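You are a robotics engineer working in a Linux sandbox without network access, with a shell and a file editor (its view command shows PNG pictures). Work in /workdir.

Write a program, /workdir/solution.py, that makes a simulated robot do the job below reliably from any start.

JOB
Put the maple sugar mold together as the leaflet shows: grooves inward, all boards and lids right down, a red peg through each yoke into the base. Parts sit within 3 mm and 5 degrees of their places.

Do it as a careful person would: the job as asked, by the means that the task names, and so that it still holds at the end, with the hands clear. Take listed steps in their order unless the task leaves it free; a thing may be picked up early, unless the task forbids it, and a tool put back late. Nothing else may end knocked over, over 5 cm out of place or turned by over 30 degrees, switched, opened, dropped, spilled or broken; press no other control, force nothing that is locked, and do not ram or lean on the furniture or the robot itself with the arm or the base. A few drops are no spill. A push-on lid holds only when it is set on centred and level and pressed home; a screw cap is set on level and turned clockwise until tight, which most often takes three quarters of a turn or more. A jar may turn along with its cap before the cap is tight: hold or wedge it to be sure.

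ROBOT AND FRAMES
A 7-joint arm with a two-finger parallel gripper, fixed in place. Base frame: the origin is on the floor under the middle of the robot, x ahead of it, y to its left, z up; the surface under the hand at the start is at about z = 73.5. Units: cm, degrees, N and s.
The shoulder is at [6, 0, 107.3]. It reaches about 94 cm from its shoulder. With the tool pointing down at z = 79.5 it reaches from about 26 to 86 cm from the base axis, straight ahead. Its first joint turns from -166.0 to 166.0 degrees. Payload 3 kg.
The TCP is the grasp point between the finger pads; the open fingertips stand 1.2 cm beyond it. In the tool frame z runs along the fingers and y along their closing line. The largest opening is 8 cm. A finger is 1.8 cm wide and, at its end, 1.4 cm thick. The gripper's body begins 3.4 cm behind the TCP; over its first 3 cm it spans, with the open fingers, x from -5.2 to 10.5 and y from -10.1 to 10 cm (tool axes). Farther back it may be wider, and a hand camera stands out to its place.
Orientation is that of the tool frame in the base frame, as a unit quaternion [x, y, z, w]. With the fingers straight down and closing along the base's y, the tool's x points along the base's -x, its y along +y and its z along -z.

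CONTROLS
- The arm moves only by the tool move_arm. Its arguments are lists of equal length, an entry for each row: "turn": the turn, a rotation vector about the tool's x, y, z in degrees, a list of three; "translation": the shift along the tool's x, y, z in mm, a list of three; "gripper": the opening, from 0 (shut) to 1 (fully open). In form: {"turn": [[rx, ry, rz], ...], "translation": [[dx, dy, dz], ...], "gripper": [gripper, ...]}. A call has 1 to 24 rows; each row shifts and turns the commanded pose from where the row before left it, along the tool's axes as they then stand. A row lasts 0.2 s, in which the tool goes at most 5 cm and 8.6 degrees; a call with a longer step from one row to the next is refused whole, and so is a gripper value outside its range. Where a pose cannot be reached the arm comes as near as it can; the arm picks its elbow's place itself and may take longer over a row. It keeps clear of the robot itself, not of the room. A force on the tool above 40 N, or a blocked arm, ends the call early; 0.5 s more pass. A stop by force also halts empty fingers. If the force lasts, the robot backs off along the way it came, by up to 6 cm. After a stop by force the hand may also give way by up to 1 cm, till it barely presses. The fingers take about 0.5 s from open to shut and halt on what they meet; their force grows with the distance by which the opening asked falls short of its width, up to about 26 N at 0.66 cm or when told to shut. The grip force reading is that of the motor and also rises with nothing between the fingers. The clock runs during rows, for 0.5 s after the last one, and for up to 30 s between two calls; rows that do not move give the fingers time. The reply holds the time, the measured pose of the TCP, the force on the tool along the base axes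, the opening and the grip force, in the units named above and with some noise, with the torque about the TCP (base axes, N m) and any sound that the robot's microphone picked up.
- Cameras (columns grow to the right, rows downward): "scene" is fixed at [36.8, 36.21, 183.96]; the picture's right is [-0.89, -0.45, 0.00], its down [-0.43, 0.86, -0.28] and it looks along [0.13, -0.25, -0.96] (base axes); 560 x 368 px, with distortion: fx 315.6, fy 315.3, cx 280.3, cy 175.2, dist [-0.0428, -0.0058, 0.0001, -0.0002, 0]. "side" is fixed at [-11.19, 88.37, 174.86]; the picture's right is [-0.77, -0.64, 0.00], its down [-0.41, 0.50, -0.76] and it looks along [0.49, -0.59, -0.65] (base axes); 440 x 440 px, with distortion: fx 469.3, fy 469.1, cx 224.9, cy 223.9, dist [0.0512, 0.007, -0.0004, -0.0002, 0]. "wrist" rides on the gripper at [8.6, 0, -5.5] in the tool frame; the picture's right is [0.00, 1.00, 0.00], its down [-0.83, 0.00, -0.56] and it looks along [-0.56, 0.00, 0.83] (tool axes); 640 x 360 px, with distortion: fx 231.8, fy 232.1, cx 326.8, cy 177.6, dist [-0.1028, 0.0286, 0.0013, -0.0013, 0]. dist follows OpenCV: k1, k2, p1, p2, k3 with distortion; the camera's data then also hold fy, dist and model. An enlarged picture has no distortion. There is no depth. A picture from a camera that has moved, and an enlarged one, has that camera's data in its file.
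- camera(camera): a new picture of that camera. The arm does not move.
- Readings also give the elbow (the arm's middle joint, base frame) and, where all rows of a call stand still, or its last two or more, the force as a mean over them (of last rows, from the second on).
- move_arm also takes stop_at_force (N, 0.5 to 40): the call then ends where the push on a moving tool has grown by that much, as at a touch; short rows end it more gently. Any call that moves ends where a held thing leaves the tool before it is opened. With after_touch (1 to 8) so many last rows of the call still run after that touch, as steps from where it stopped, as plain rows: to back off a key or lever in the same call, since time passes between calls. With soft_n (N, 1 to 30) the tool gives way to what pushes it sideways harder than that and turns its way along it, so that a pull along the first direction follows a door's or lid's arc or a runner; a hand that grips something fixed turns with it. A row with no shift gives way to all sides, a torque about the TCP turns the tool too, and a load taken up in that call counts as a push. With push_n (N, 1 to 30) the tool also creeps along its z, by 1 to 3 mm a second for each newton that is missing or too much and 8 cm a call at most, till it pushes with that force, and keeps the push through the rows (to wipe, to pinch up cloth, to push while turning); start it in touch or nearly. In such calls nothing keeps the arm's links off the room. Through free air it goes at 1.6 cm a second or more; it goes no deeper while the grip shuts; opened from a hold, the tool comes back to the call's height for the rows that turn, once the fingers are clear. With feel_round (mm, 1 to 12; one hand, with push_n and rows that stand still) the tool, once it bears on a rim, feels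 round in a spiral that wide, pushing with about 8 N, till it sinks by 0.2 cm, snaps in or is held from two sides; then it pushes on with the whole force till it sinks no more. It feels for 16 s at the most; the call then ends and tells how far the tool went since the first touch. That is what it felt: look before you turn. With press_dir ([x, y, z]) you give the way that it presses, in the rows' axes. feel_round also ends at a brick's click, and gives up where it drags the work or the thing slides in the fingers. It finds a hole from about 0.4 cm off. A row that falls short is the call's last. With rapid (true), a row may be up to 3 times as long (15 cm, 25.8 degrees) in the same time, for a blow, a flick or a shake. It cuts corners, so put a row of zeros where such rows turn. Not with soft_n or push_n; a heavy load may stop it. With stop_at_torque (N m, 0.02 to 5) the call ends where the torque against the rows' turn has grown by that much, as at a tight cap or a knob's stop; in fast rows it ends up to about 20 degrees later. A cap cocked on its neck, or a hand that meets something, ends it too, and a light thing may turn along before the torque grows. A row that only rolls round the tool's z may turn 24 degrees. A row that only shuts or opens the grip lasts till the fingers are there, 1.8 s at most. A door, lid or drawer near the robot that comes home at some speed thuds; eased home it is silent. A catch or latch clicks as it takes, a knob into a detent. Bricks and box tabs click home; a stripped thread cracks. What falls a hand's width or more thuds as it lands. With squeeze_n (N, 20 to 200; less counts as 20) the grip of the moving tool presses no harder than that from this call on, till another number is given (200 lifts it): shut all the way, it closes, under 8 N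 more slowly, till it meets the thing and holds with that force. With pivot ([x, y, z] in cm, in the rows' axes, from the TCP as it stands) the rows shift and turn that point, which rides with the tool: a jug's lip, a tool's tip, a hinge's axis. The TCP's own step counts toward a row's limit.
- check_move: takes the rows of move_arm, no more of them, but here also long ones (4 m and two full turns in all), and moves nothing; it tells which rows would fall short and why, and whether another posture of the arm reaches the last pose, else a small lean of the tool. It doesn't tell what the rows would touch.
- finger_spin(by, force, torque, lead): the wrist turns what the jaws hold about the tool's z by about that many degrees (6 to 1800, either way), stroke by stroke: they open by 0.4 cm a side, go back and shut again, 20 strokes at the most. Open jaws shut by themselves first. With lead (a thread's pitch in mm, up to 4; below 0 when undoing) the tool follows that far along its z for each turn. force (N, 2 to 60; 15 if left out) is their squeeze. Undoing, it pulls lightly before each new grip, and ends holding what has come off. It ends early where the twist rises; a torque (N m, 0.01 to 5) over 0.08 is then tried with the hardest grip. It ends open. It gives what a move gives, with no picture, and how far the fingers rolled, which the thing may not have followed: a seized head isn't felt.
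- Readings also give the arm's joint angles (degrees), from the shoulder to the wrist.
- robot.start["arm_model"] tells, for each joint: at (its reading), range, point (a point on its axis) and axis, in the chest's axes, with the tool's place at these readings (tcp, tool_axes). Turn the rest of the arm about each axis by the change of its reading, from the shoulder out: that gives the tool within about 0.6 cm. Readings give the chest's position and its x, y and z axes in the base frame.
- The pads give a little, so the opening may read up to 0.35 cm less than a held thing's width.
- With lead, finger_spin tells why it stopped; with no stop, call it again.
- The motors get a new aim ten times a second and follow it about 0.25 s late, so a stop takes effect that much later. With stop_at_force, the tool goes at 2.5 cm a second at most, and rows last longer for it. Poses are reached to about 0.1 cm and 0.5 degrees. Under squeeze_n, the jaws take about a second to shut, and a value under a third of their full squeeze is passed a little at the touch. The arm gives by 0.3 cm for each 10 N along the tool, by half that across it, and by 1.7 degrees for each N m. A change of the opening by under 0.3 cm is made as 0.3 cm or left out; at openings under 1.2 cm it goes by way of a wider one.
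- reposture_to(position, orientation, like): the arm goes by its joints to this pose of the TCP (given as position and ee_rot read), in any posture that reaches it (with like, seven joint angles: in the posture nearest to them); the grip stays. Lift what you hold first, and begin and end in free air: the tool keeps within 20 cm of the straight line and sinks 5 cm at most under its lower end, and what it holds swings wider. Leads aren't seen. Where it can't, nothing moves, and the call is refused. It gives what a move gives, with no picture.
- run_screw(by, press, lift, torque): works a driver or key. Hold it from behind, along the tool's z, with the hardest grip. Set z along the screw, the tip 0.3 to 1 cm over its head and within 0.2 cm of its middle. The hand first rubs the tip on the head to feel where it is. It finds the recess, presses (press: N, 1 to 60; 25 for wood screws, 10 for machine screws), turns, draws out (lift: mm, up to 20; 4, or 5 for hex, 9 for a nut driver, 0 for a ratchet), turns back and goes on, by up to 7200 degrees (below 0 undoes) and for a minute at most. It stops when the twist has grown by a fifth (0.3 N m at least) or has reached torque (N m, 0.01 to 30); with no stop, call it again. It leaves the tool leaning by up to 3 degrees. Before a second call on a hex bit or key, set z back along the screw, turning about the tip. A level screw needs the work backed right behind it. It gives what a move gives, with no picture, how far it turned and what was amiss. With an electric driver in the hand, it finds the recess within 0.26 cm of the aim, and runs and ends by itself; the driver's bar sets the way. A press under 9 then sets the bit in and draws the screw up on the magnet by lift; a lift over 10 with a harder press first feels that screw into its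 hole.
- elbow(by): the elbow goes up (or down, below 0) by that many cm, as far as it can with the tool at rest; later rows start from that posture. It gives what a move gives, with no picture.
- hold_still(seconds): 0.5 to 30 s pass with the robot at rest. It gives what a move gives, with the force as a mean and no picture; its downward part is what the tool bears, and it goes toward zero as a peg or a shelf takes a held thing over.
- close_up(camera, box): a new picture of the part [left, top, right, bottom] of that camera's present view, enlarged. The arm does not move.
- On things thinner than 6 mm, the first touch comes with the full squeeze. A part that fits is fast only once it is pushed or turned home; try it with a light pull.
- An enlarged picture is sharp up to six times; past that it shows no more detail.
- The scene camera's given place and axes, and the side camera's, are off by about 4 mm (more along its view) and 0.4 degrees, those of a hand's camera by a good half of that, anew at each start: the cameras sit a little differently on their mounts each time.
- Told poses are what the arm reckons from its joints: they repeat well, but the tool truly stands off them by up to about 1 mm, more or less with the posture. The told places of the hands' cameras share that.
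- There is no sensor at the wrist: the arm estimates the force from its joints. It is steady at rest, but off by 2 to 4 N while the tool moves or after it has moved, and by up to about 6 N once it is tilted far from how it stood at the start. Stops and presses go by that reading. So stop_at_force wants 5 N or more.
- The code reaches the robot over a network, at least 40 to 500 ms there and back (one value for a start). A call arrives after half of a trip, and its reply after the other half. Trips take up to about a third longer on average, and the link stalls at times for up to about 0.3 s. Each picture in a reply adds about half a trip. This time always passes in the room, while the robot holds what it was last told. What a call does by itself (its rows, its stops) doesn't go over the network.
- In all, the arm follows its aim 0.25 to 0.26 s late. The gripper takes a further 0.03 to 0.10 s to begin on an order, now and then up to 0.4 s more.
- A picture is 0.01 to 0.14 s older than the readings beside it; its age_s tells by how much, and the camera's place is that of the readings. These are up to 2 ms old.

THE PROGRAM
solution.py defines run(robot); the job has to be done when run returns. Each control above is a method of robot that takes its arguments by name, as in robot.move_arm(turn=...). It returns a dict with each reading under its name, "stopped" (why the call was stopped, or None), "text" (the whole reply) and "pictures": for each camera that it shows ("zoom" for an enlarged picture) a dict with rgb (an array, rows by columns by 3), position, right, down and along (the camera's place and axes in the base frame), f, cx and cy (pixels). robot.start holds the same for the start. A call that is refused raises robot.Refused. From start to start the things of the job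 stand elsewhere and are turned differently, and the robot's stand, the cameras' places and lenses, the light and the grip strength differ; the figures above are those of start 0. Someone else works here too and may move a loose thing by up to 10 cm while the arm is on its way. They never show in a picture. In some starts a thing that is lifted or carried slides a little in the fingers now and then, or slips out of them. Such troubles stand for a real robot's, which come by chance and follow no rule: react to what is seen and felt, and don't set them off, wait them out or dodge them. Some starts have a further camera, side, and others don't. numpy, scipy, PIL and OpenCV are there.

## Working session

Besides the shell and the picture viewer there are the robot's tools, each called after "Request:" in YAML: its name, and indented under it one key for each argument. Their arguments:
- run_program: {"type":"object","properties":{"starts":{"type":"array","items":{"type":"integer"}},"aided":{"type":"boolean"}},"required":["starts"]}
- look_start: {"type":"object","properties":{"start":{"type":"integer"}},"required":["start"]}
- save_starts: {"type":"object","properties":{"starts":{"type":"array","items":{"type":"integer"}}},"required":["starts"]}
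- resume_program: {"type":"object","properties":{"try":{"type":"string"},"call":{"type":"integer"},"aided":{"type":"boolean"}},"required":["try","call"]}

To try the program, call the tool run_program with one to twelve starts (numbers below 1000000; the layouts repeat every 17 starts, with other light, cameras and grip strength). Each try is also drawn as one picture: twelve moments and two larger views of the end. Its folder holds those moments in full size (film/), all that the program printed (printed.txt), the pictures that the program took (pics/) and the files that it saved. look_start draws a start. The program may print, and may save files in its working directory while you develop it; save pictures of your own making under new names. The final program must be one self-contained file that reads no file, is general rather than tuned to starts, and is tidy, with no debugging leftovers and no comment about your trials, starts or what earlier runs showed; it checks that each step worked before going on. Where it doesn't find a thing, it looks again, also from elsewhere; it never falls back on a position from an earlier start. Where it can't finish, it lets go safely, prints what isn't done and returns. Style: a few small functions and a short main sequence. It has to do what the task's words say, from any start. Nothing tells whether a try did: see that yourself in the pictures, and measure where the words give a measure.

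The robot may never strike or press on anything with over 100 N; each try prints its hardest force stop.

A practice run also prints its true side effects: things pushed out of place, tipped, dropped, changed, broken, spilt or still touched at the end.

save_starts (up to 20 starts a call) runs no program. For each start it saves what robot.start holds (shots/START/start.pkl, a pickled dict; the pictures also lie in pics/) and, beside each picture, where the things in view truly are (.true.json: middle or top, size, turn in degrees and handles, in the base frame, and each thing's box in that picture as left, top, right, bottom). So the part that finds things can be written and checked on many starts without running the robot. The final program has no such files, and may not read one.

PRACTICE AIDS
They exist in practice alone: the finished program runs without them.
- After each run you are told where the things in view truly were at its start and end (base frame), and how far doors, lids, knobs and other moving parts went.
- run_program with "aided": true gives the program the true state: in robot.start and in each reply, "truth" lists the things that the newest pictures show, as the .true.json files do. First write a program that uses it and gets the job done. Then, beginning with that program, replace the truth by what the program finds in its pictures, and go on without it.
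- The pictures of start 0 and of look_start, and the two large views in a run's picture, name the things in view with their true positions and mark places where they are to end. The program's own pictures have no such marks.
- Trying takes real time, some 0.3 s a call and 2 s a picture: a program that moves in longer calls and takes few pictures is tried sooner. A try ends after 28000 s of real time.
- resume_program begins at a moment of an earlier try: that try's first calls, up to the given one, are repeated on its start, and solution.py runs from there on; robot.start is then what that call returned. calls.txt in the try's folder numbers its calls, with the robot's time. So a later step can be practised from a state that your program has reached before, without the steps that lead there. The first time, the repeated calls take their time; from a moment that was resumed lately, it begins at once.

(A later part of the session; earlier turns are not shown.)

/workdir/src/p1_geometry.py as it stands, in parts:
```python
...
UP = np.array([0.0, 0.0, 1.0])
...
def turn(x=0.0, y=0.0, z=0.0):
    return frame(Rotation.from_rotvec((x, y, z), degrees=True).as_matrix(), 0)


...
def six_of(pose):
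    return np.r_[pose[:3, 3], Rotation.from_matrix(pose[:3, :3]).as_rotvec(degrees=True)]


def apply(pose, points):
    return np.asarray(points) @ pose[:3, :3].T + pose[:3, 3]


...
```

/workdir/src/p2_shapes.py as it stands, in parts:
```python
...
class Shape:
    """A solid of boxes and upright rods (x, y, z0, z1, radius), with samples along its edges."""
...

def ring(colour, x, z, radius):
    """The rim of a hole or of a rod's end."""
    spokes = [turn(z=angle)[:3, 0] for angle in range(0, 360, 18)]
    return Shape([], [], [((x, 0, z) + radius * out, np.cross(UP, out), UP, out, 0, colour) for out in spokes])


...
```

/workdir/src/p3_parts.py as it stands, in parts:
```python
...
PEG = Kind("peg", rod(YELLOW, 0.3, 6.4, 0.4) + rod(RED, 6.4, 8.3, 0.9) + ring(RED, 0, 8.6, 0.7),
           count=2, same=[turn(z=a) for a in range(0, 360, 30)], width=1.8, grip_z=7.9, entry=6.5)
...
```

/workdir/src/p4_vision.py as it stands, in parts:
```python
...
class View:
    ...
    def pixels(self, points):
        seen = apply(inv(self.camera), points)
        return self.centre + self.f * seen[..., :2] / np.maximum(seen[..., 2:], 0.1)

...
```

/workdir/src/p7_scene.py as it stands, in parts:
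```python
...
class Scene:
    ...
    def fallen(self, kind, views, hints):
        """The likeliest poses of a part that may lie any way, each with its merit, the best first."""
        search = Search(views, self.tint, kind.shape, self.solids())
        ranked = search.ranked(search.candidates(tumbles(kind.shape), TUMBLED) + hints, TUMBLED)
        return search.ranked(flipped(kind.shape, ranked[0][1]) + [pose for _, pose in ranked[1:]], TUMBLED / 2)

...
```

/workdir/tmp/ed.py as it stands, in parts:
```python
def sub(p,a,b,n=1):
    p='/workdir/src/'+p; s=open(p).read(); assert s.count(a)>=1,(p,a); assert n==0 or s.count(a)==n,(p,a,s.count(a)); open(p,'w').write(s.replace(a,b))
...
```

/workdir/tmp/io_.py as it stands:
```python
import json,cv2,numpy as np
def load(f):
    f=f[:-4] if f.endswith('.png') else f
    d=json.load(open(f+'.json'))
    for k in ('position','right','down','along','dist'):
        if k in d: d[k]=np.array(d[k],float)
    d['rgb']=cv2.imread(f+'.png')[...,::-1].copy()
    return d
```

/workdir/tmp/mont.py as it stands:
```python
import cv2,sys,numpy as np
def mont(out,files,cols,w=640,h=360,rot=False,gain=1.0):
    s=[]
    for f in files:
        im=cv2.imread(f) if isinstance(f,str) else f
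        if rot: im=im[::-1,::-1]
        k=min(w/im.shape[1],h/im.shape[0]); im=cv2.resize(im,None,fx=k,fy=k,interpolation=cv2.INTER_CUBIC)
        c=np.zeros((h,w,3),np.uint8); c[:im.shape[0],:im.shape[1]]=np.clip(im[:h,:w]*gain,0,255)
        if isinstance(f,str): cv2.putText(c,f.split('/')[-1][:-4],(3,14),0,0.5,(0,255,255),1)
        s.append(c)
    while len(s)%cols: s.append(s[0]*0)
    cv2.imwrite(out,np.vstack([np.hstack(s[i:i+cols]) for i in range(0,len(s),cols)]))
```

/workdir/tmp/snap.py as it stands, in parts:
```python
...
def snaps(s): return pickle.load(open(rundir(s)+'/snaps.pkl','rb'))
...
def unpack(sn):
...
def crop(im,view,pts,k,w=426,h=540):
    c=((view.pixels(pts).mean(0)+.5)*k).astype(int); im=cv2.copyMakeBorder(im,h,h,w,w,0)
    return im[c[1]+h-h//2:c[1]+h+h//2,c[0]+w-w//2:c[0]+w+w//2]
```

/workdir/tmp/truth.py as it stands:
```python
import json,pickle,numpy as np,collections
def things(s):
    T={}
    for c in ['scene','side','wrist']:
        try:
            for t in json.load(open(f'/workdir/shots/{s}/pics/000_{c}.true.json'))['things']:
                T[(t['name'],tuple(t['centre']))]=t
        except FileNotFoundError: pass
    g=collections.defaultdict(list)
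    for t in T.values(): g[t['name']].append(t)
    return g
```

```bash
cd /workdir && cat src/p8_job* src/p9_main*; cat tmp/build.sh tmp/debug_head.py tmp/ed.py tmp/lg.sh tmp/ov.py
```

```text
# ---------------------------------------------------------------- choosing grips

# Pairs of faces by which a part can be turned over: the axis across them, their distance and a point between them.
PINCHES = {
    SIDE: [(2, 5.6, (x, -0.1, 2.8)) for x in (0, 2.6, -2.6, 7.8, -7.8)]
    + [(1, 1.3, (x, 0, z)) for x in (0, 7.8, -7.8) for z in (0.9, 4.7)],
    CROSS: [(0, 5.6, (0, 0, z)) for z in (0.7, 2.4, 4.1)] + [(2, 4.8, (x, 0, 2.4)) for x in (-2.1, 0, 2.1)]
    + [(1, 0.8, (x, 0, z)) for x in (-2, 0, 2) for z in (0.8, 2.4, 4)],
    YOKE: [(2, 1.4, (x, 0, 2.5)) for x in (0, 2.2, -2.2)] + [(2, 3.2, (x, 0, 1.6)) for x in (-4.4, 4.4)]
    + [(1, 1.6, (x, 0, 2.5)) for x in (0, 2, -2, 4.2, -4.2)],
    PEG: [(1, 1.8, (0, 0, 7.5)), (1, 0.8, (0, 0, 4))],
    LID: [(0, 6.2, (0, y, 1.15)) for y in (-1.8, 0, 1.8)] + [(1, 5, (x, 0, 1.15)) for x in (-2.4, 0, 2.4)]
    + [(axis, 1.8, (0, 0, 3)) for axis in (0, 1)]}


@functools.cache
def grips(kind):
    """Ways to hold a part for setting it in, cheapest first.

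    Each is a cost, the tool's pose in the part's frame, and the roll that the fingers give the part as they close.
    """
    offsets = {SIDE: (0, 2.6, 5.2, 7.8, 10.4), YOKE: (0, 2, 3.5)}.get(kind, (0,))
    rolls = {SIDE: (0, 3, 6), YOKE: (0, 5, 10)}.get(kind, (0,))
    leans = (0, 8, 15, 22, 30, 38) + (45, 52, 60) * (kind is PEG)
    offsets, rolls, leans = (sorted({*values, *(-v for v in values)}) for values in (offsets, rolls, leans))
    found = []
    for x, spin, lean in itertools.product(offsets, range(0, 360, 30 if kind in (LID, PEG) else 180), leans):
        grip = shift(x, 0, kind.grip_z + 0.01 * abs(lean) * (kind in (YOKE, LID))) @ turn(z=spin) @ DOWN @ turn(y=lean)
        if not collides([(BODY, grip)], [(kind.shape, STILL)], 0.1):
            found += [(abs(x) / 5 + (roll / 8) ** 2 + (lean / 20) ** 2 + 0.3 * (spin % 90 > 0), grip, turn(x=roll))
                      for roll in rolls]
    return sorted(found, key=lambda option: option[0])


@functools.cache
def turning_grips(kind):
    """Ways to hold a part for turning it over: the width held and the tool's pose in the part's frame."""
    axes = (turn(z=-90), STILL, turn(x=90))
    found = [(width, shift(*point) @ axes[axis] @ half @ turn(y=angle) @ shift(z=-depth))
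             for axis, width, point in PINCHES[kind] for half in HALF_TURN
             for angle in np.arange(0, 360, 7.5) for depth in (0, 0.7)]
    return [(width, grip) for width, grip in found
            if not collides(hand_at(grip, width + 0.6), [(kind.shape, STILL)], 0.2)]


def stances(kind):
    """The ways a part can rest on the table, each with the number of turns that it is then away from upright."""
    turns_left = {PEG: (None, None, 1, 1), CROSS: (0, 0, 1, 1, 2, 2)}.get(kind, (0, None, 1, 1, 2, 2))
    return [(left, resting(kind.shape, face)) for left, face in zip(turns_left, FACES_UP) if left is not None]


def off_table(tool, opening):
    """The tool, raised as far as its fingertips need to clear the table."""
    return raised(tool, np.clip(TABLE + 0.12 - lowest(hand_at(tool, opening)[1:]), 0, 1.25))


def has_room(tool, opening, others, margin):
    hand = hand_at(tool, opening)
    return lowest(hand[:1]) > TABLE + 0.6 and lowest(hand) > TABLE + 0.1 and not collides(hand, others, margin)


def opening_for(tool, width, others):
    """How wide the fingers can be opened to take a part with the tool here; 0 if they cannot get at it."""
    for opening in np.minimum(width + np.array([2.4, 1.3]), 8) if reachable(tool) else ():
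        taking = off_table(tool, opening)
        if has_room(taking, opening, others, 0.3) and has_room(backed(taking, 6), opening, others, 0.3):
            return opening
    return 0


def ways_in(scene, kind, grip, seats, others):
    """Cost, seat and turn of each way to set in a part that is held with this grip."""
    for seat, same in itertools.product(seats, kind.same):
        tool = scene.base.pose @ BASE.seats[seat][1] @ same @ grip
        if reachable(tool) and has_room(raised(tool, 0.8), kind.width + 1, others, 0.2):
            yield strain(tool) + 1e-3 * RANDOM.random(), seat, same


def best_pick(scene, parts, seats):
    """The part, grip, roll, width and opening that get one of these parts into a seat at the least cost."""
    kind, least, best = BASE.seats[seats[0]][0], np.inf, None
    for (cost, grip, roll), part in itertools.product(grips(kind), parts):
        if cost > least:
            break
        tool, others = part.pose @ roll @ grip, scene.solids(part)
        cost += strain(tool)
        if cost < least and (opening := opening_for(tool, kind.width, others)):
            held = inv(part.pose @ roll) @ off_table(tool, opening)
            cost += min((way[0] for way in ways_in(scene, kind, held, seats, others)), default=np.inf)
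            if cost < least:
                least, best = cost, (part, grip, roll, kind.width, opening)
    return best


def free_poses(scene, part, stance, grip, width):
    """Poses on the bare table in which the part can be set down with this grip, the best first."""
    grid, room = scene.room()
    appeal = np.minimum(room, 9) - abs(norm(grid[..., :2], axis=-1) - 60) / 8
    peaks = (appeal == ndimage.maximum_filter(appeal, 5)) & (room > 2.5)
    others = scene.solids(part)
    for place in grid[peaks][np.argsort(-appeal[peaks])][:12]:
        poses = [shift(*place) @ turn(z=yaw) @ stance for yaw in range(0, 360, 20)]
        for pose in sorted(poses, key=lambda p: strain(p @ grip) + abs(posture(p @ grip)[2]) / 60):
            footprint = apply(pose, part.kind.shape.corners)[:, :2] - grid[0, 0, :2]
            if lookup(room, footprint[:, ::-1]).min() > 1.2 and opening_for(pose @ grip, width, others) \
                    and not collides([(part.kind.shape, pose)], others, 1.5):
                yield pose


def best_turn(scene, parts, seats):
    """The arguments of a pick, and the pose to set the part down in, that bring a part nearer to upright."""
    options = []
    for part in parts:
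        for width, grip in turning_grips(part.kind):
            if (part.pose @ grip)[2, 2] < -0.3:
                tool = off_table(part.pose @ grip, width + 1.3)
                held = inv(part.pose) @ tool
                cost = strain(tool) + RANDOM.random() * 0.3 + abs(held[0, 3]) / 5 + (tool[2, 1] / 0.3) ** 2
                options += [(cost + 10 * left + (np.degrees(np.arccos(-(stance @ held)[2, 2])) / 28) ** 2,
                             left, part, grip, width, held, stance) for left, stance in stances(part.kind)
                            if (stance @ held)[2, 2] < -0.3 and abs((stance @ held)[2, 1]) < 0.1
                            and has_room(raised(stance, TABLE) @ held, width + 1.3, [], 0)]
    for _, left, part, grip, width, held, stance in sorted(options, key=lambda option: option[0]):
        if opening := opening_for(part.pose @ grip, width, scene.solids(part)):
            for pose in itertools.islice(free_poses(scene, part, stance, held, width), 1):
                return (part, grip, STILL, width, opening), pose
    return None


# ---------------------------------------------------------------- the job

class Job:
    def __init__(self, robot):
        self.arm, self.scene, self.surveys = Arm(robot), Scene(), 0
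        camera = robot.start["pictures"]["scene"]
        eye, sight = np.array(camera["position"]), np.array(camera["along"])
        self.ahead = azimuth(eye + sight * (TABLE - eye[2]) / sight[2])

    def go(self, goal):
        self.arm.travel(goal, self.scene.solids())

    def look_at(self, points, spin, lean=0):
        """A close view of these points, with the hand at this spin and leaning outward as far as it must."""
        place = (points.min(0) + points.max(0)) / 2
        for distance, outward in itertools.product((23, 30, 37), (0, 15, 30, 45)):
            tool = posed(place, spin, 0, -outward) @ turn(y=lean) @ shift(*distance * np.array([0.3, 0, -0.95]) - MOUNT[:3, 3])
            solids = self.arm.solids(tool)
            if reachable(tool) and lowest(solids) > TABLE + 3 and not collides(solids, self.scene.solids(), 2):
                self.go(tool)
                return [self.arm.look(points)]
        return []

    def look_at_mold(self, *spins_and_leans):
        base = self.scene.base
        broadside = np.clip(wrap(heading(base.pose[:, 1]) - azimuth(base.middle) + 45, 180) - 45, -75, -15)
        corners = apply(base.pose, base.whole.corners)
        return [view for spin, lean in spins_and_leans for view in self.look_at(corners, broadside + spin, lean)]

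    def survey(self):
        """Views of the whole table, from other places each time."""
        swing, radius = ((0, 58), (-12, 52), (12, 62))[self.surveys % 3]
        middle = self.ahead + swing * (1 if self.scene.base in self.scene.things else 3)
        self.surveys += 1
        if not self.arm.load:
            self.arm.gripper = 1.0
        views = []
        for angle in np.array([-45, -15, 15, 45]) * (1 if azimuth(self.arm.pose[:, 3]) < middle else -1):
            self.go(posed(apply(turn(z=middle + angle), (radius, 0, 4.7)) + SHOULDER, 0, 0, 18))
            views.append(self.arm.look())
        return views

    def calibrate(self):
        """Find how the wrist camera sits, from several views of the base."""
        base = self.scene.base
        fits = [Fit([view], BASE.shape, base.pose, [0.4, 0.4, 0.3, 0.4, 0.4, 1], self.scene.solids(base))
                for view in self.look_at_mold((0, 0), (0, -18), (90, 0), (180, 0), (180, 15))]
        for f in fits: LOG('calib', f.support, f.moved)
        if len(fits) < 4 or any(fit.support < 0.5 or norm(fit.moved[:3]) > 1 for fit in fits):
            raise Trouble("the base is not where it was")
        self.arm.mount = calibrated_mount(fits)
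        LOG('mount', six_of(inv(MOUNT) @ self.arm.mount))

    def inspect(self):
        """Look at the mold from both sides; a part that does not sit right counts as lost."""
        scene, views = self.scene, self.look_at_mold((0, 10), (180, 10))
        SNAP('inspect', scene, views)
        if not scene.confirm(scene.base, views, LOOSE):
            raise Trouble("the base is not where it was")
        for seat in sorted(scene.base.parts, reverse=True):
            if not scene.sits_right(seat, views):
                del scene.base.parts[seat]

    def seek(self, kind):
        """Find a lost part: check its likeliest places from close by. True if it is found."""
        scene, checked = self.scene, []
        seats = [scene.base.pose @ BASE.seats[seat][1] for seat in scene.open_seats()]
        for m, pose in scene.fallen(kind, scene.views, seats):
            place = apply(pose, kind.shape.middle)
            if len(checked) < 3 and all(norm(place - other) > 4 for other in checked):
                checked.append(place)
                around = np.r_[apply(pose, kind.shape.corners), place + 6 * np.eye(3), place - 6 * np.eye(3)]
                views = [view for spin in (0, 90, 180) for view in self.look_at(around, spin)]
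                merit, pose = scene.fallen(kind, views, [pose])[0] if views else (0, None)
                LOG('seek', kind.name, m, place, merit, six_of(pose)); SNAP('seek', scene, views, kind); [DRAW(v, kind.shape, pose, scene.solids()) for v in views]
                if merit > 0.4:
                    scene.adopt(kind, pose)
                    return True
        return False

    def take_stock(self):
        """Find out afresh where everything is and what is done."""
        arm, scene, views = self.arm, self.scene, self.survey()
        scene.update(views, arm.load)
        if scene.base not in scene.things:
            raise Trouble("the base is not in sight")
        self.ahead = azimuth(scene.base.middle)
        if arm.mount is MOUNT:
            self.calibrate()
            for view in views:
                view.camera = view.tool @ arm.mount
            scene.update(views, arm.load)
        if scene.base.parts:
            self.inspect()
        while scene.open_seats() and not arm.load:
            kind = BASE.seats[scene.open_seats()[0]][0]
            if not scene.lacks(kind, None) or not self.seek(kind):
                break

    def pick(self, part, grip, roll, width, opening):
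        arm, scene, kind = self.arm, self.scene, part.kind
        LOG('=== pick', kind.name, six_of(part.pose), 'grip', six_of(grip @ DOWN), six_of(roll)[3], width, opening, np.array(posture(part.pose @ roll @ grip)), arm.reply['clock'])
        arm.gripper = opening / 8
        self.go(backed(off_table(part.pose @ roll @ grip, opening), 7))
        sigma = LOOSE * (1, 1, 1, 1, 1, kind is not PEG) + 1e-3 if part.upright else SEATED * 1.5
        if not scene.confirm(part, [arm.look(part.corners)], sigma):
            raise Trouble(f"the {kind.name} is not where it was")
        aim = levelled(kind, part.pose) @ roll
        goal = off_table(aim @ grip, opening)
        arm.move(backed(goal, 3))
        if arm.move(goal, 0.5, stop_at_force=8):
            arm.settle(goal, np.zeros((1, 3)), 0.06)
        elif norm((arm.pose - goal)[:3, 3]) > 0.5:
            raise Trouble(f"the hand met something on its way to the {kind.name}")
        arm.set_opening(0)
        LOG('grip', arm.opening, arm.reply['finger_force'], arm.reply['wrist_force'])
        if abs(arm.opening - width + 0.05) > 0.25:
            arm.set_opening(opening)
            raise Trouble(f"the grip on the {kind.name} failed")
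        slip = six_of(inv(arm.pose) @ aim @ grip) * (1, 0, 1, 0, 1, kind is LID and part.upright)
        arm.load = Thing(kind, step(slip) @ inv(grip))
        rack = next((thing for thing in scene.things if part in thing.parts.values()), None)
        scene.remove(part)
        if rack and rack.kind is SIDE_RACK:
            self.draw_in(rack)
        way = (aim[:3, 2] if part.upright else UP) * (4.5 if kind is PEG else 2)
        arm.move(shift(*way) @ arm.pose, 0.5)
        INJECT(self)

    def draw_in(self, rack):
        """With one side board gripped in the rack, pull the rack in until the other one is within reach too."""
        for board in rack.parts.values():
            inward = board.pose[:3, 1] * np.sign(board.pose[:3, 1] @ (SHOULDER - board.middle))
            for distance in np.arange(0, 4.3, 0.7):
                pull = shift(*inward * distance)
                if any(reachable(pull @ board.pose @ roll @ grip) for cost, grip, roll in grips(SIDE) if cost < 2.2):
                    break
            if distance:
                LOG('drag', distance)
                if not self.arm.move(pull @ self.arm.pose, 0.3, stop_at_force=15):
                    raise Trouble("the rack does not slide")
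                self.arm.move(shift(*-0.05 * inward) @ self.arm.pose)
                rack.move_to(pull @ rack.pose)

    def measure_hold(self):
        """Find where the part sits in the fingers. True if it is seen there."""
        load = self.arm.load
        view = self.arm.look(apply(self.arm.pose, load.corners))
        view.hand, twist = view.hand[:-1], 3 if load.kind is LID else 0.3
        for wide in (1, 3):
            sigma = [0.3 * wide, 0.03, 0.45 * wide, 0.4, 3 * wide, twist]
            fit = Fit([view], load.kind.shape, view.tool @ load.pose, sigma, pivot=view.tool)
            LOG('hold', fit.support, fit.count, fit.moved, self.arm.opening); DRAW(view, load.kind.shape, fit.pose, [])
            if fit.support > 0.5:
                load.pose = inv(view.tool) @ fit.steadied([0.05, 0.03, 0.04, 0.3, 0.3, 0.15 + twist / 6])
                return True
        return False

    def let_go(self, spread):
        """Open the fingers, draw back, and give the part where it now is."""
        arm, part = self.arm, self.arm.load
        arm.load, part.pose = None, arm.pose @ part.pose
        arm.set_opening(arm.opening + spread)
        arm.move(backed(arm.pose, 6), 1)
        return part

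    def set_down(self, pose):
        """Stand or lay the held part on the table in this pose."""
        arm = self.arm
        LOG('=== set down', six_of(pose), np.array(posture(pose @ inv(arm.load.pose))))
        self.go(raised(pose, 5) @ inv(arm.load.pose))
        self.measure_hold()
        arm.settle(raised(pose, 1.5) @ inv(arm.load.pose), apply(arm.load.pose, arm.load.kind.shape.corners[[0, 7]]), 0.15)
        arm.move(raised(arm.pose, -1.9), 0.2, stop_at_force=6)
        LOG('down', six_of(inv(pose) @ arm.pose @ arm.load.pose), arm.reply['wrist_force'], arm.reply['joint angles'])
        part = self.let_go(1.6)
        self.scene.things.append(Thing(part.kind, pose))

    def put_aside(self):
        """Set the held part down somewhere, as near to upright as it goes."""
        load = self.arm.load
        for _, stance in stances(load.kind):
            for pose in free_poses(self.scene, load, stance, inv(load.pose), self.arm.opening):
                return self.set_down(pose)

    def measure_mold(self, kind):
        """Find where the base is, and how the parts that form the seat for this kind stand on it."""
        scene, base = self.scene, self.scene.base
        view = self.arm.look(apply(base.pose, base.whole.corners))
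        if not scene.confirm(base, [view], NUDGED):
            raise Trouble("the base is not where it was")
        plays = {SIDE: [0.07, 0.06, 0.02, 0.7, 0.05, 0.15], CROSS: [0.06, 0.06, 0.02, 0.5, 0.2, 0.8],
                 YOKE: [0.1, 0.1, 0.03, 0.3, 0.3, 1]}
        for seat, part in base.parts.items():
            if part.kind in {SIDE: (), CROSS: (SIDE,), YOKE: (SIDE,), PEG: (YOKE,), LID: (SIDE, CROSS)}[kind]:
                fit = Fit([view], part.kind.shape, base.pose @ BASE.seats[seat][1], plays[part.kind], scene.solids(part))
                if fit.support > 0.5:
                    part.pose = fit.pose
                    LOG('  part', seat, fit.support, fit.count, fit.moved)

    def seat_pose(self, seat):
        """The seat's pose, following the parts that form it."""
        base, (kind, nominal) = self.scene.base, BASE.seats[seat]
        x = nominal[0, 3]

        def follow(index, y, z):
            return apply(inv(base.pose) @ base.parts[index].pose @ inv(BASE.seats[index][1]), (x, y, z))

        middle, angle = (x, 0), 0
        if kind is PEG:
            middle = follow(seat - 2, 0, 7.8)
        elif kind is not SIDE:
            right, left = follow(0, -2.9, 7.2), follow(1, 2.9, 7.2)
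            middle, angle = (right + left) / 2, heading(left - right) - 90
        if kind is LID:
            middle[0], angle = (follow(seat - 9, 0, 7.2) + follow(seat - 8, 0, 7.2))[0] / 2, angle / 2
        return base.pose @ shift(*middle[:2]) @ turn(z=angle) @ shift(-x) @ nominal

    def lead_in(self, target, marks, end):
        """Dip the thin end of a side board into its slot, bring it to the outer corner, and lower the rest."""
        arm = self.arm

        def tool(along, across, height, pitch):
            tip = target @ shift(end * (14 + along), across, height)
            return tip @ turn(y=end * pitch) @ shift(-end * 14) @ inv(arm.load.pose)

        arm.move(tool(-0.45, 0.2, 1.6, 13))
        arm.settle(tool(-0.45, 0.2, 1.0, 13), marks, 0.08)
        arm.move(raised(arm.pose, -0.7), 0.1, stop_at_force=6)
        for along, pitch in ((-0.3, 13), (-0.1, 6), (0.08, 2.8), (0.08, 0)):
            if not arm.stopped:
                arm.move(tool(along, -0.1, 0.25, pitch), 0.3, stop_at_force=8)
                LOG('slid', (apply(inv(target) @ arm.pose, marks) * 10).round(1).tolist(), arm.reply['wrist_force'])

    def lower_into(self, target, seat, end):
        """Lower the held part into its seat. True if it went right down."""
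        arm, load, kind = self.arm, self.arm.load, self.arm.load.kind
        marks = apply(load.pose, np.outer((1, -1), (*kind.foot, 0)))
        above = raised(target, kind.entry + 0.15) @ inv(load.pose)
        if kind is SIDE:
            self.lead_in(target, marks, end)
        else:
            arm.move(raised(above, 0.6))
            arm.settle(above, marks, 0.035)
            arm.move(raised(arm.pose, -1.2 if kind is PEG else -0.5), 0.1, stop_at_force=6)
        LOG('enter', (apply(inv(target) @ arm.pose, marks) * 10).round(1).tolist(), arm.reply['wrist_force'])
        if kind is PEG and not arm.stopped:
            hole = (self.scene.base.pose @ BASE.seats[seat][1])[:3, 3]
            over_hole = shift(*hole - target[:3, 3] + 1.3 * UP) @ target @ inv(load.pose)
            if arm.move(over_hole, 0.3, stop_at_force=7):
                arm.settle(over_hole, marks, 0.05)
        last = 0.5 if kind is YOKE else -0.45
        if not arm.stopped:
            arm.move(raised(arm.pose, last - (arm.pose @ load.pose - target)[2, 3]), 0.2, stop_at_force=7)
        gap = (apply(arm.pose, marks)[:, 2] - target[2, 3]).mean()
        LOG('gap', gap, (apply(inv(target) @ arm.pose, marks) * 10).round(1).tolist(), arm.reply['wrist_force'], arm.reply['wrist_torque'])
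        if gap < (0.72 if kind is YOKE else 0.33):
            return True
        arm.move(raised(arm.pose, above[2, 3] + 0.6 - arm.pose[2, 3]), 0.5)
        return False

    def release(self, seat):
        """Let go of a part in its seat and see that it stays there."""
        arm, base, held = self.arm, self.scene.base, Thing(self.arm.load.kind, self.arm.load.pose)
        base.parts[seat] = Thing(held.kind, self.seat_pose(seat))
        self.let_go(1.0)
        views = [arm.look(apply(base.pose, base.whole.corners))]
        if not self.scene.confirm(base, views, NUDGED) or not self.scene.sits_right(seat, views):
            arm.set_opening(0)
            if abs(arm.opening - held.kind.width) < 0.3:
                arm.load = held
                del base.parts[seat]
            raise Trouble(f"the {held.kind.name} does not sit right")

    def insert(self, seats):
        """Set the held part into one of these seats."""
        arm, scene, kind = self.arm, self.scene, self.arm.load.kind
        ways = list(ways_in(scene, kind, inv(arm.load.pose), seats, scene.solids())) if kind is BASE.seats[seats[0]][0] else []
        if ways:
            _, seat, same = min(ways)
            LOG('=== insert', seat, arm.reply['clock'])
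            lookout = raised(scene.base.pose @ BASE.seats[seat][1], kind.entry + 2.5) @ same @ inv(arm.load.pose)
            if kind is SIDE:
                lookout = raised(lookout, 8.5) @ shift(5)
            self.go(lookout)
            for attempt in range(4):
                if not self.measure_hold():
                    break
                self.measure_mold(kind)
                end = (-1) ** attempt * (1 if inv(arm.load.pose)[0, 3] > 0 else -1)
                for hop in range(2):
                    jitter = shift(*RANDOM.normal(size=2) * 0.03 * (attempt + hop))
                    if self.lower_into(self.seat_pose(seat) @ same @ jitter, seat, end):
                        return self.release(seat)
                arm.move(lookout)
        self.put_aside()
        raise Trouble(f"the {kind.name} does not go in")

    def fetch(self, seats):
        """Pick up a part for one of these seats, turning it over first if it has fallen."""
        kind = BASE.seats[seats[0]][0]
        for _ in range(4):
            spare = self.scene.spare(kind)
            for parts in ([part for part in spare if not part.upright], spare):
                if pick := best_pick(self.scene, parts, seats):
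                    return self.pick(*pick)
                if turning := best_turn(self.scene, parts, seats):
                    self.pick(*turning[0])
                    self.set_down(turning[1])
                    break
            else:
                break
        raise Trouble(f"no {kind.name} can be got at")

    def assemble(self):
        while seats := self.scene.open_seats():
            if not self.arm.load:
                self.fetch(seats)
            self.insert(seats)

    def back_off(self):
        self.arm.move(backed(self.arm.pose, 5) if self.arm.pose[2, 3] < TRAVEL_LEVEL + 5 else self.arm.pose, 1)

    def leave(self):
        """Let go of what is held and take the hand up and away."""
        if self.arm.load:
            self.put_aside()
        self.go(posed(SHOULDER + (50, 0, 5), 0, 0, 0))


def run(robot):
    job = Job(robot)
    try:
        for _ in range(PATIENCE):
            try:
                job.take_stock()
                if not job.scene.open_seats():
                    break
                job.assemble()
            except (Trouble, robot.Refused) as trouble:
                LOG('TROUBLE', trouble, job.arm.reply['clock']); print(int(job.arm.reply['clock']), len(job.scene.base.parts), trouble)
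                try:
                    job.back_off()
                except Trouble:
                    pass
        job.leave()
        print('done', len(job.scene.base.parts), job.arm.reply['clock'])
    finally:
        FLUSH()
cd /workdir; cat src/p[1-8]*.py tmp/debug_head.py src/p9*.py > solution.py; python3 -c "import solution"

PATIENCE = 8
_LOG, _PICS, _SNAPS = [], [], []
np.set_printoptions(precision=2, suppress=True, linewidth=200)
def LOG(*a):
    _LOG.append(' '.join('%.2f' % x if isinstance(x, (float, np.floating)) else ' '.join(str(x).split()) for x in a))
def DRAW(view, shape, pose, others):
    if not _PICS or _PICS[-1][0] is not view:
        _PICS.append((view, np.clip(view.rgb[..., ::-1] * 1.4, 0, 255).astype(np.uint8)))
    _LOG[-1] += ' #%d' % (len(_PICS) - 1)
    for u in view.pixels(visible_edges(view, shape, pose, others)[0]):
        cv2.circle(_PICS[-1][1], tuple(int(x) for x in u * 16), 9, (0, 255, 0), -1, cv2.LINE_AA, 4)
def SNAP(what, scene, views, kind=None):
    _SNAPS.append(dict(what=what, kind=kind and kind.name, tint=scene.tint,
        views=[(cv2.imencode('.png', v.rgb.astype(np.uint8))[1], v.tool, v.camera, v.f, v.centre, norm((v.hand[1][1] - v.hand[2][1])[:3, 3])) for v in views],
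        things=[(t.kind.name, t.pose, {s: p.pose for s, p in t.parts.items()}) for t in scene.things]))
    LOG('snap', len(_SNAPS) - 1, what)
def FLUSH():
    open('log.txt', 'w').write('\n'.join(_LOG) + '\n')
    import pickle
    pickle.dump(_SNAPS, open('snaps.pkl', 'wb'))
    pickle.dump([cv2.imencode('.jpg', im)[1] for _, im in _PICS], open('overlays.pkl', 'wb'))
def INJECT(job):
    pass

def sub(p,a,b,n=1):
    p='/workdir/src/'+p; s=open(p).read(); assert s.count(a)>=1,(p,a); assert n==0 or s.count(a)==n,(p,a,s.count(a)); open(p,'w').write(s.replace(a,b))
def between(p,a,b,new):
    p='/workdir/src/'+p; s=open(p).read(); i=s.index(a); j=s.index(b,i+1) if b else len(s); open(p,'w').write(s[:i]+new+s[j:])
#!/bin/bash
# usage: lg.sh RUNSUFFIX [grep -v pattern]
d=$(ls -d /workdir/runs/*$1 | tail -1); grep -v "${2:-^settle\|^confirm\|^  part}" $d/log.txt | cut -c1-190
import sys,pickle,cv2,glob
from mont import mont
d=sorted(glob.glob('/workdir/runs/*'+sys.argv[1]))[-1]
L=pickle.load(open(d+'/overlays.pkl','rb')); ims=[]
for a in sys.argv[2:]:
    if a.lstrip('-').isdigit():
        im=cv2.imdecode(L[int(a)],1); cv2.putText(im,a,(3,14),0,0.5,(0,255,255),1); ims.append(im)
    else: ims.append(sorted(glob.glob(d+'/pics/*'+a.split(':')[0]+'*.png'))[int(a.split(':')[1]) if ':' in a else -1])
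mont('/workdir/tmp/a.png',ims,2 if len(ims)>1 else 1)
```

```bash
cd /workdir && cat tmp/snap.py tmp/t11.py tmp/planall.py; ls tmp runs
```

```text
import glob,sys,pickle,time,json
exec(''.join(open(f).read() for f in sorted(glob.glob('/workdir/src/p[1-8]*.py')))+open('/workdir/tmp/debug_head.py').read())
from mont import mont
from io_ import load
KINDS={k.name:k for k in (*PARTS,BASE,*FIXTURES)}
def rundir(s): return sorted(glob.glob('/workdir/runs/*'+s))[-1]
def snaps(s): return pickle.load(open(rundir(s)+'/snaps.pkl','rb'))
def mkview(rgb,tool,cam,f,c,opening):
    t=tool@MOUNT
    w=View(dict(rgb=rgb,f=f,cx=c[0],cy=c[1],right=t[:3,0],down=t[:3,1],along=t[:3,2],position=t[:3,3]),inv(tool)@cam)
    w.hand=hand_at(tool,opening); return w
def unpack(sn):
    views=[mkview(cv2.imdecode(v[0],1),*v[1:]) for v in sn['views']]
    sc=Scene(); sc.absent=[]; sc.tint=sn['tint']; sc.views=views
    for name,pose,parts in sn['things']:
        t=Thing(KINDS[name],pose,parts)
        for s,p in parts.items(): t.parts[s].pose=p
        sc.things.append(t)
        if t.kind is BASE: sc.base=t
    return sc,views
def run_mount(d): return MOUNT@step(np.array(open(d+'/log.txt').read().split('mount [')[1].split(']')[0].split(),float))
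def draw(view,items,others=(),k=1,gain=1.2):
    im=cv2.resize(np.clip(view.rgb[...,::-1]*float(gain),0,255).astype(np.uint8),None,fx=k,fy=k,interpolation=cv2.INTER_CUBIC)
    for i,(s,p) in enumerate(items):
        P,_=visible_edges(view,s,p,[x for j,x in enumerate(items) if j!=i]+list(others))
        for u in view.pixels(P): cv2.circle(im,tuple(int(x) for x in ((u+.5)*k-.5)*16),6+4*k,(0,255,0) if i%2==0 else (255,255,0),-1,cv2.LINE_AA,4)
    return im
def crop(im,view,pts,k,w=426,h=540):
    c=((view.pixels(pts).mean(0)+.5)*k).astype(int); im=cv2.copyMakeBorder(im,h,h,w,w,0)
    return im[c[1]+h-h//2:c[1]+h+h//2,c[0]+w-w//2:c[0]+w+w//2]
from snap import *
S=snaps('014_start8'); sc,V=unpack(S[17]); m,p=sc.fallen(PEG,V,[])[0]; print(m,six_of(p))
ims=[]
for v in V: ims.append(crop(draw(v,[(PEG.shape,p)],k=3),v,apply(p,PEG.shape.corners),3))
cv2.imwrite('a.png',np.hstack(ims))
import sys,time,pickle; sys.path.insert(0,'/workdir')
from solution import *
from truth import things
NAMES = {'sugar mold base': (BASE, 0), 'grooved side board': (SIDE, 0), 'cross board': (CROSS, 90), 'dark yoke': (YOKE, 90), 'red peg': (PEG, 0), 'press lid': (LID, 90)}
def scene_of(s):
    sc=Scene(); L={}
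    for t in sum(things(s).values(),[]):
        k,a=NAMES[t['name']]; L.setdefault(k,[]).append(shift(*t['centre'][:2], t['foot_top_z'][0]) @ turn(z=t['yaw'] + a))
    sc.base.pose=L[BASE][0]; sc.things=[sc.base]+[Thing(k,p) for k in (YOKE,LID) for p in L[k]]
    for k, r, z in ((SIDE, SIDE_RACK, 0), (CROSS, CROSS_RACK, 0), (PEG, PEG_BLOCK, 90)):
        sc.things.append(Thing(r, shift(*np.mean([p[:2, 3] for p in L[k]], 0), TABLE) @ turn(z=heading(L[k][0][:, 0]) + z), range(k.count)))
    return sc
if __name__=='__main__':
  for s in range(17):
    sc=scene_of(s); o=[]; t0=time.time()
    while seats:=sc.open_seats():
        kind=BASE.seats[seats[0]][0]; p=best_pick(sc,sc.spare(kind),seats)
        if not p: o.append('NONE '+kind.name); p=(sc.spare(kind)[0],); seat=seats[0]
        else:
            part,grip,roll,w,op=p; lean=np.degrees(np.arccos(-grip[2,2]))
            if lean>1 or abs(grip[0,3])>.1 or abs(six_of(roll)[3])>1: o.append((kind.name[:4],float(grip[0,3]),round(lean),round(six_of(roll)[3])))
            seat=min(ways_in(sc,kind,grip,seats,sc.solids(part)))[1]
        sc.remove(p[0]); sc.base.parts[seat]=Thing(kind,sc.base.pose@BASE.seats[seat][1])
    print(s,o,round(time.time()-t0,1))
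runs:
002_start0
003_start0
005_start0
006_start1
006_start10
006_start5
007_start0
008_start0
009_start0
010_start0
010_start7
011_start0
011_start2
012_start1
012_start3
012_start4
012_start5
012_start6
012_start7
013_start3
013_start4
013_start8
014_start3
014_start4
014_start8

tmp:
a.png
all.txt
b.png
build.sh
c.png
col.py
common.py
d.png
dbg1.py
dbg2.py
dbg3.py
debug_head.py
dev.py
ed.py
f1.png
f10.png
f5.png
io_.py
lg.sh
mont.py
old_solution.py
ov.py
p7_old.py
parts_param.py
planall.py
rect.py
s1.py
sc0.png
sc1.png
sc2.png
snap.py
src_v1
t1.py
t10.py
t11.py
t2.py
t3.py
t4.py
t5.py
t6.py
t7.py
t8.py
t9.py
truth.py
```

```bash
cd /workdir/tmp && python3 - <<'E'
from ed import *
sub('p2_shapes.py','''def ring(colour, x, z, radius):
    """The rim of a hole or of a rod's end."""
    spokes = [turn(z=angle)[:3, 0] for angle in range(0, 360, 18)]
    return Shape([], [], [((x, 0, z) + radius * out, np.cross(UP, out), UP, out, 0, colour) for out in spokes])
''','''def ring(colour, x, z, radius, face=UP):
    """The rim of a hole or of a rod's end."""
    spokes = [turn(z=angle)[:3, 0] for angle in range(0, 360, 18)]
    return Shape([], [], [((x, 0, z) + radius * out, np.cross(UP, out), face, out, 0, colour) for out in spokes])
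''')
E
cat > t12.py <<'E'
from snap import *
S=snaps('014_start8'); sc,V=unpack(S[17]); m,p=sc.fallen(PEG,V,[])[0]; print(m,six_of(p),[v.f for v in V],[v.rgb.shape for v in V])
ims=[]
for v in V:
    for z in (0.2,7.3):
        k=8
        im=cv2.resize(np.clip(v.rgb[...,::-1]*1.2,0,255).astype(np.uint8),None,fx=k,fy=k,interpolation=cv2.INTER_CUBIC)
        for zz,r,c in ((0,0.27,(0,255,0)),(0.15,0.4,(255,255,0)),(6.4,0.78,(0,255,0)),(6.55,0.9,(255,255,0)),(8.45,0.9,(255,255,0))):
            P=apply(p,[(r*np.cos(a),r*np.sin(a),zz) for a in np.arange(0,6.28,0.3)])
            for u in v.pixels(P): cv2.circle(im,tuple(int(x) for x in ((u+.5)*k-.5)),1,c,-1,cv2.LINE_AA)
        ims.append(crop(im,v,apply(p,[(0,0,z)]),k,426,400))
cv2.imwrite('a.png',np.vstack([np.hstack(ims[0::2]),np.hstack(ims[1::2])]))
E
python3 t12.py
```

```text
0.7649749674922912 [ 74.42  32.78  81.96 152.75 -94.98   0.16] [578.6, 583.0, 582.6] [(358, 640, 3), (358, 640, 3), (358, 640, 3)]
```

View /workdir/tmp/a.png

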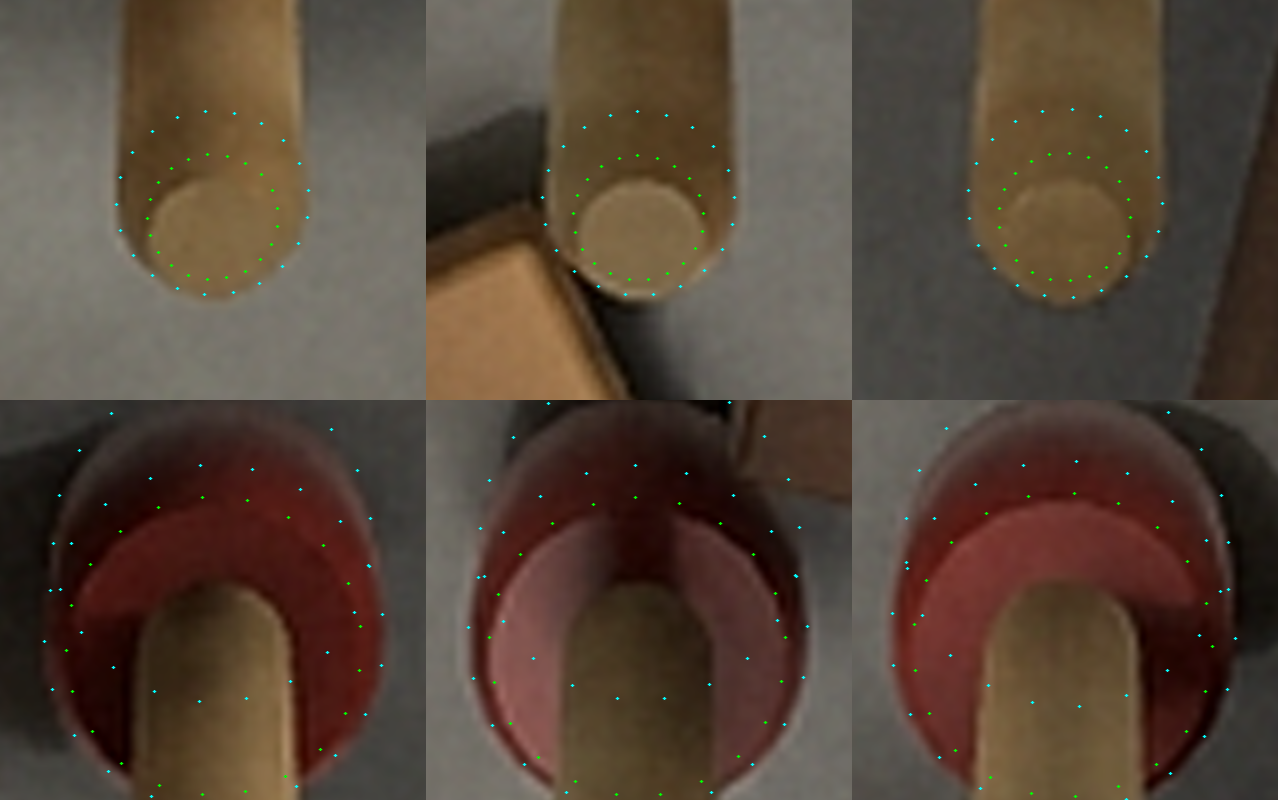

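```bash
cd /workdir/tmp && ./lg.sh 014_start8 '^settle\|^  part' | grep -n -A14 'pick peg' | head -90; ./lg.sh 014_start3 '^settle\|^  part' | grep -n -A12 'pick peg' | head -60
```

```text
184:=== pick peg [68.12 27.32 73.96 -0.14 -0.38 12.66] grip [ 0. 0. 7.9 0. -0. 90. ] 0.00 1.80 3.10 [78.89 -0.25 -0.32] 429.30
185-confirm peg 0.60 48 [-0.09 0.27 0.03 -0.01 0.02 -0. ] #38
186-grip 1.70 23.90 [2.1, 0.0, 1.9]
187-STOP stopped in row 8: the held thing left the tool [0.1, 3.4, -2.1] [67.97, 27.63, 85.55] 440.90
188-TROUBLE the peg fell out of the fingers 440.90
189-confirm base 0.89 6169 [ 0.04 -0.08 -0.04 0.04 -0.2 0.05]
190-confirm side board rack 0.91 926 [-0.03 -0.11 0. -0.06 0.01 -0.31]
191-confirm cross board rack 0.89 1594 [-0.03 -0.04 0.01 -0.1 -0.03 0.03]
192-confirm peg block 0.88 791 [-0.04 0.01 -0.02 -0.02 -0.03 0.26]
193-confirm leaflet 0.97 272 [-0.01 -0.04 0.04 -0.03 -0.01 0.07]
194-confirm lid 0.93 934 [-0.04 0.04 0.07 -0.01 -0.02 -0.35]
195-confirm lid 0.90 912 [-0.07 0.01 0.04 -0. -0.04 -0.02]
196-confirm lid 0.88 927 [ 0. 0.02 0.09 -0.02 0.01 0.81]
197-confirm lid 0.85 714 [-0.06 -0. 0.02 -0.01 -0.01 -0.43]
198-confirm peg 0.81 156 [-0.03 -0.02 0.01 -0.1 -0.55 0. ]
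--
212:=== pick peg [68.08 27.23 73.96 -0.2 -0.62 12.92] grip [ 0. 0. 7.9 0. -0. 90. ] 0.00 1.80 3.10 [79.19 -0.37 -0.53] 478.00
213-confirm peg 0.73 48 [-0.09 0.26 0.01 0. -0.02 0. ] #40
214-grip 1.77 24.00 [0.8, 1.4, 3.1]
215-=== insert 9 491.90
216-hold 0.87 76 [ 0.09 0. -0.15 0.29 2.93 0. ] 1.77 #41
217-confirm base 0.96 992 [ 0.03 -0.01 -0.04 0.24 -0.07 0.05] #42
218-part 8 0.96 129 [ 0.01 0.04 -0.01 0. -0.01 -0.06]
219-part 7 0.97 207 [-0.03 -0.01 -0.03 -0.15 0.03 0.32]
220-STOP stopped in row 7: the force on the tool change [0.0, 1.1, 1.0] [35.56, 37.91, 89.0] 504.60
221-enter [[-0.1, 0.3, 64.3], [-0.1, 0.3, 64.3]] [0.0, 1.1, 1.0]
222-gap 6.43 [[-0.1, 0.3, 64.3], [-0.1, 0.3, 64.3]] [0.0, 1.1, 1.0] [-0.11, 0.03, -0.05]
223-STOP stopped in row 6: the force on the tool change [1.1, 3.0, 1.9] [35.52, 37.89, 89.0] 511.90
224-enter [[-0.4, -0.0, 64.3], [-0.4, -0.0, 64.3]] [1.1, 3.0, 1.9]
225-gap 6.43 [[-0.4, -0.0, 64.3], [-0.4, -0.0, 64.3]] [1.1, 3.0, 1.9] [-0.3, 0.07, 0.03]
226-hold 0.87 74 [ 0.04 0. -0.03 -0.1 0.01 0. ] 1.77 #43
--
480:=== pick peg [73.12 28.55 73.9 0.88 -1.7 12.62] grip [ 0. 0. 7.9 0. -0. 90. ] 0.00 1.80 4.20 [79.61 0.36 -1.88] 996.40
481-confirm peg 0.33 48 [-0.06 0.34 0.02 -0.01 0. 0. ] #86
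482-TROUBLE the peg is not where it was 1005.00
483-confirm base 0.90 6229 [ 0.06 -0.15 0. 0.03 0.02 0.03]
484-confirm side board rack 0.92 925 [-0.03 -0.03 0.02 -0.05 0.01 -0.19]
485-confirm cross board rack 0.89 1594 [ 0.01 -0.06 0.03 -0.04 -0.01 0.04]
486-confirm peg block 0.91 785 [-0.04 -0.05 0.02 -0.01 -0.03 0.23]
487-confirm leaflet 0.99 276 [-0. -0.05 -0. -0.01 -0. 0.03]
488-confirm lid 0.93 934 [-0.02 -0. -0. -0.01 -0.02 -0.23]
489-confirm lid 0.89 919 [-0.04 -0.04 -0.01 -0. -0.04 -0.09]
490-confirm lid 0.83 935 [ 0.11 -0.01 -0.03 -0.02 0.01 0.09]
491-confirm lid 0.85 714 [-0.12 -0.13 0. -0. -0.01 -0.14]
492-confirm peg 0.26 158 [-0.05 0.04 0.02 -0.37 0.1 -0. ]
493-confirm peg 0.72 158 [ 0.01 -0. 0.01 -0.17 -0.25 -0. ]
494-snap 15 survey
--
508:=== pick peg [73.11 28.5 73.93 0.67 -1.95 12.85] grip [ 0. 0. 7.9 0. -0. 90. ] 0.00 1.80 4.20 [79.85 0.08 -2.05] 1064.80
509-confirm peg 0.43 50 [ 0.02 0.33 0.02 -0.01 0.02 -0. ] #91
510-TROUBLE the peg is not where it was 1072.70
167:=== pick peg [ 20.39 -44.85 73.96 0.37 0.56 154.25] grip [ 0. 0. 7.9 0. -0. 180. ] 0.00 1.80 4.20 [46.38 -0.44 -0.21] 376.60
168-confirm peg 0.71 50 [ 0.13 -0.13 0.01 0.01 -0.01 -0. ] #36
169-grip 1.74 25.10 [-0.5, -1.2, 1.3]
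170-=== insert 10 390.00
171-hold 0.96 75 [-0.15 0.01 0.01 -0.14 1.93 -0. ] 1.71 #37
172-confirm base 0.72 1097 [ 0. 0.04 -0.05 -0.01 0.12 -0.12] #38
173-part 8 0.85 223 [-0.03 0.01 -0.02 -0.07 0.17 0.36]
174-enter [[-0.6, -0.3, 54.7], [-0.6, -0.3, 54.7]] [0.0, -1.5, 0.2]
175-STOP stopped in row 9: the force on the tool change [0.8, -1.5, 1.8] [61.04, -36.04, 82.64] 410.00
176-gap -0.03 [[-0.9, 0.3, -0.3], [-0.9, 0.3, -0.3]] [0.8, -1.5, 1.8] [0.24, 0.13, 0.3]
177-confirm base 0.67 1031 [-0.04 0.02 -0.02 0.31 0.15 -0.01] #39
178-sits 10 0.87 52 [-0.05 -0.1 -0.04 -0.39 -0.49 0. ] 0.14 #39
179:=== pick peg [ 24.83 -47.02 73.97 -0.17 0.2 154.2 ] grip [ 0. 0. 7.9 0. -0. 180. ] 0.00 1.80 4.20 [42.38 0.02 -0.19] 414.20
180-confirm peg 0.55 50 [ 0.21 -0.04 -0.01 0. -0. -0. ] #40
181-grip 1.71 24.90 [-0.4, -1.4, 1.9]
182-=== insert 9 428.00
183-hold 0.93 75 [ 0. 0.02 -0.14 -0.28 2.16 -0. ] 1.71 #41
184-confirm base 0.71 1512 [ 0.01 -0.09 0.05 0.06 -0.18 0.19] #42
185-part 7 0.94 198 [ 0.03 0.02 0. 0.22 0.27 -0.29]
186-part 8 0.88 117 [-0.12 -0.06 -0.03 -0.1 0.22 0.31]
187-enter [[-0.5, -0.9, 54.5], [-0.5, -0.9, 54.5]] [-0.9, -1.5, 0.7]
188-STOP stopped in row 9: the force on the tool change [-0.1, -0.8, 1.6] [46.47, -16.17, 82.67] 451.50
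189-gap -0.09 [[0.5, 0.9, -0.9], [0.5, 0.9, -0.9]] [-0.1, -0.8, 1.6] [0.27, 0.07, 0.12]
190-confirm base 0.78 1308 [ 0.04 -0.02 -0.05 -0.07 -0.15 0.1 ] #43
191-sits 9 0.70 40 [ 0.05 -0.16 0.03 0.52 -0.08 -0.07] 0.20 #43
```

```bash
cd /workdir/tmp && python3 - <<'E'
import pickle,cv2,glob,numpy as np
from mont import mont
ims=[]
for r,ids in (('014_start8',(38,40,41,86)),('014_start3',(36,37))):
    L=pickle.load(open(f'/workdir/runs/{r}/overlays.pkl','rb'))
    for i in ids:
        im=cv2.imdecode(L[i],1); cv2.putText(im,f'{r} {i}',(3,14),0,0.5,(0,255,255),1); ims.append(im)
mont('a.png',ims,2)
E
```

```text
(no output)
```

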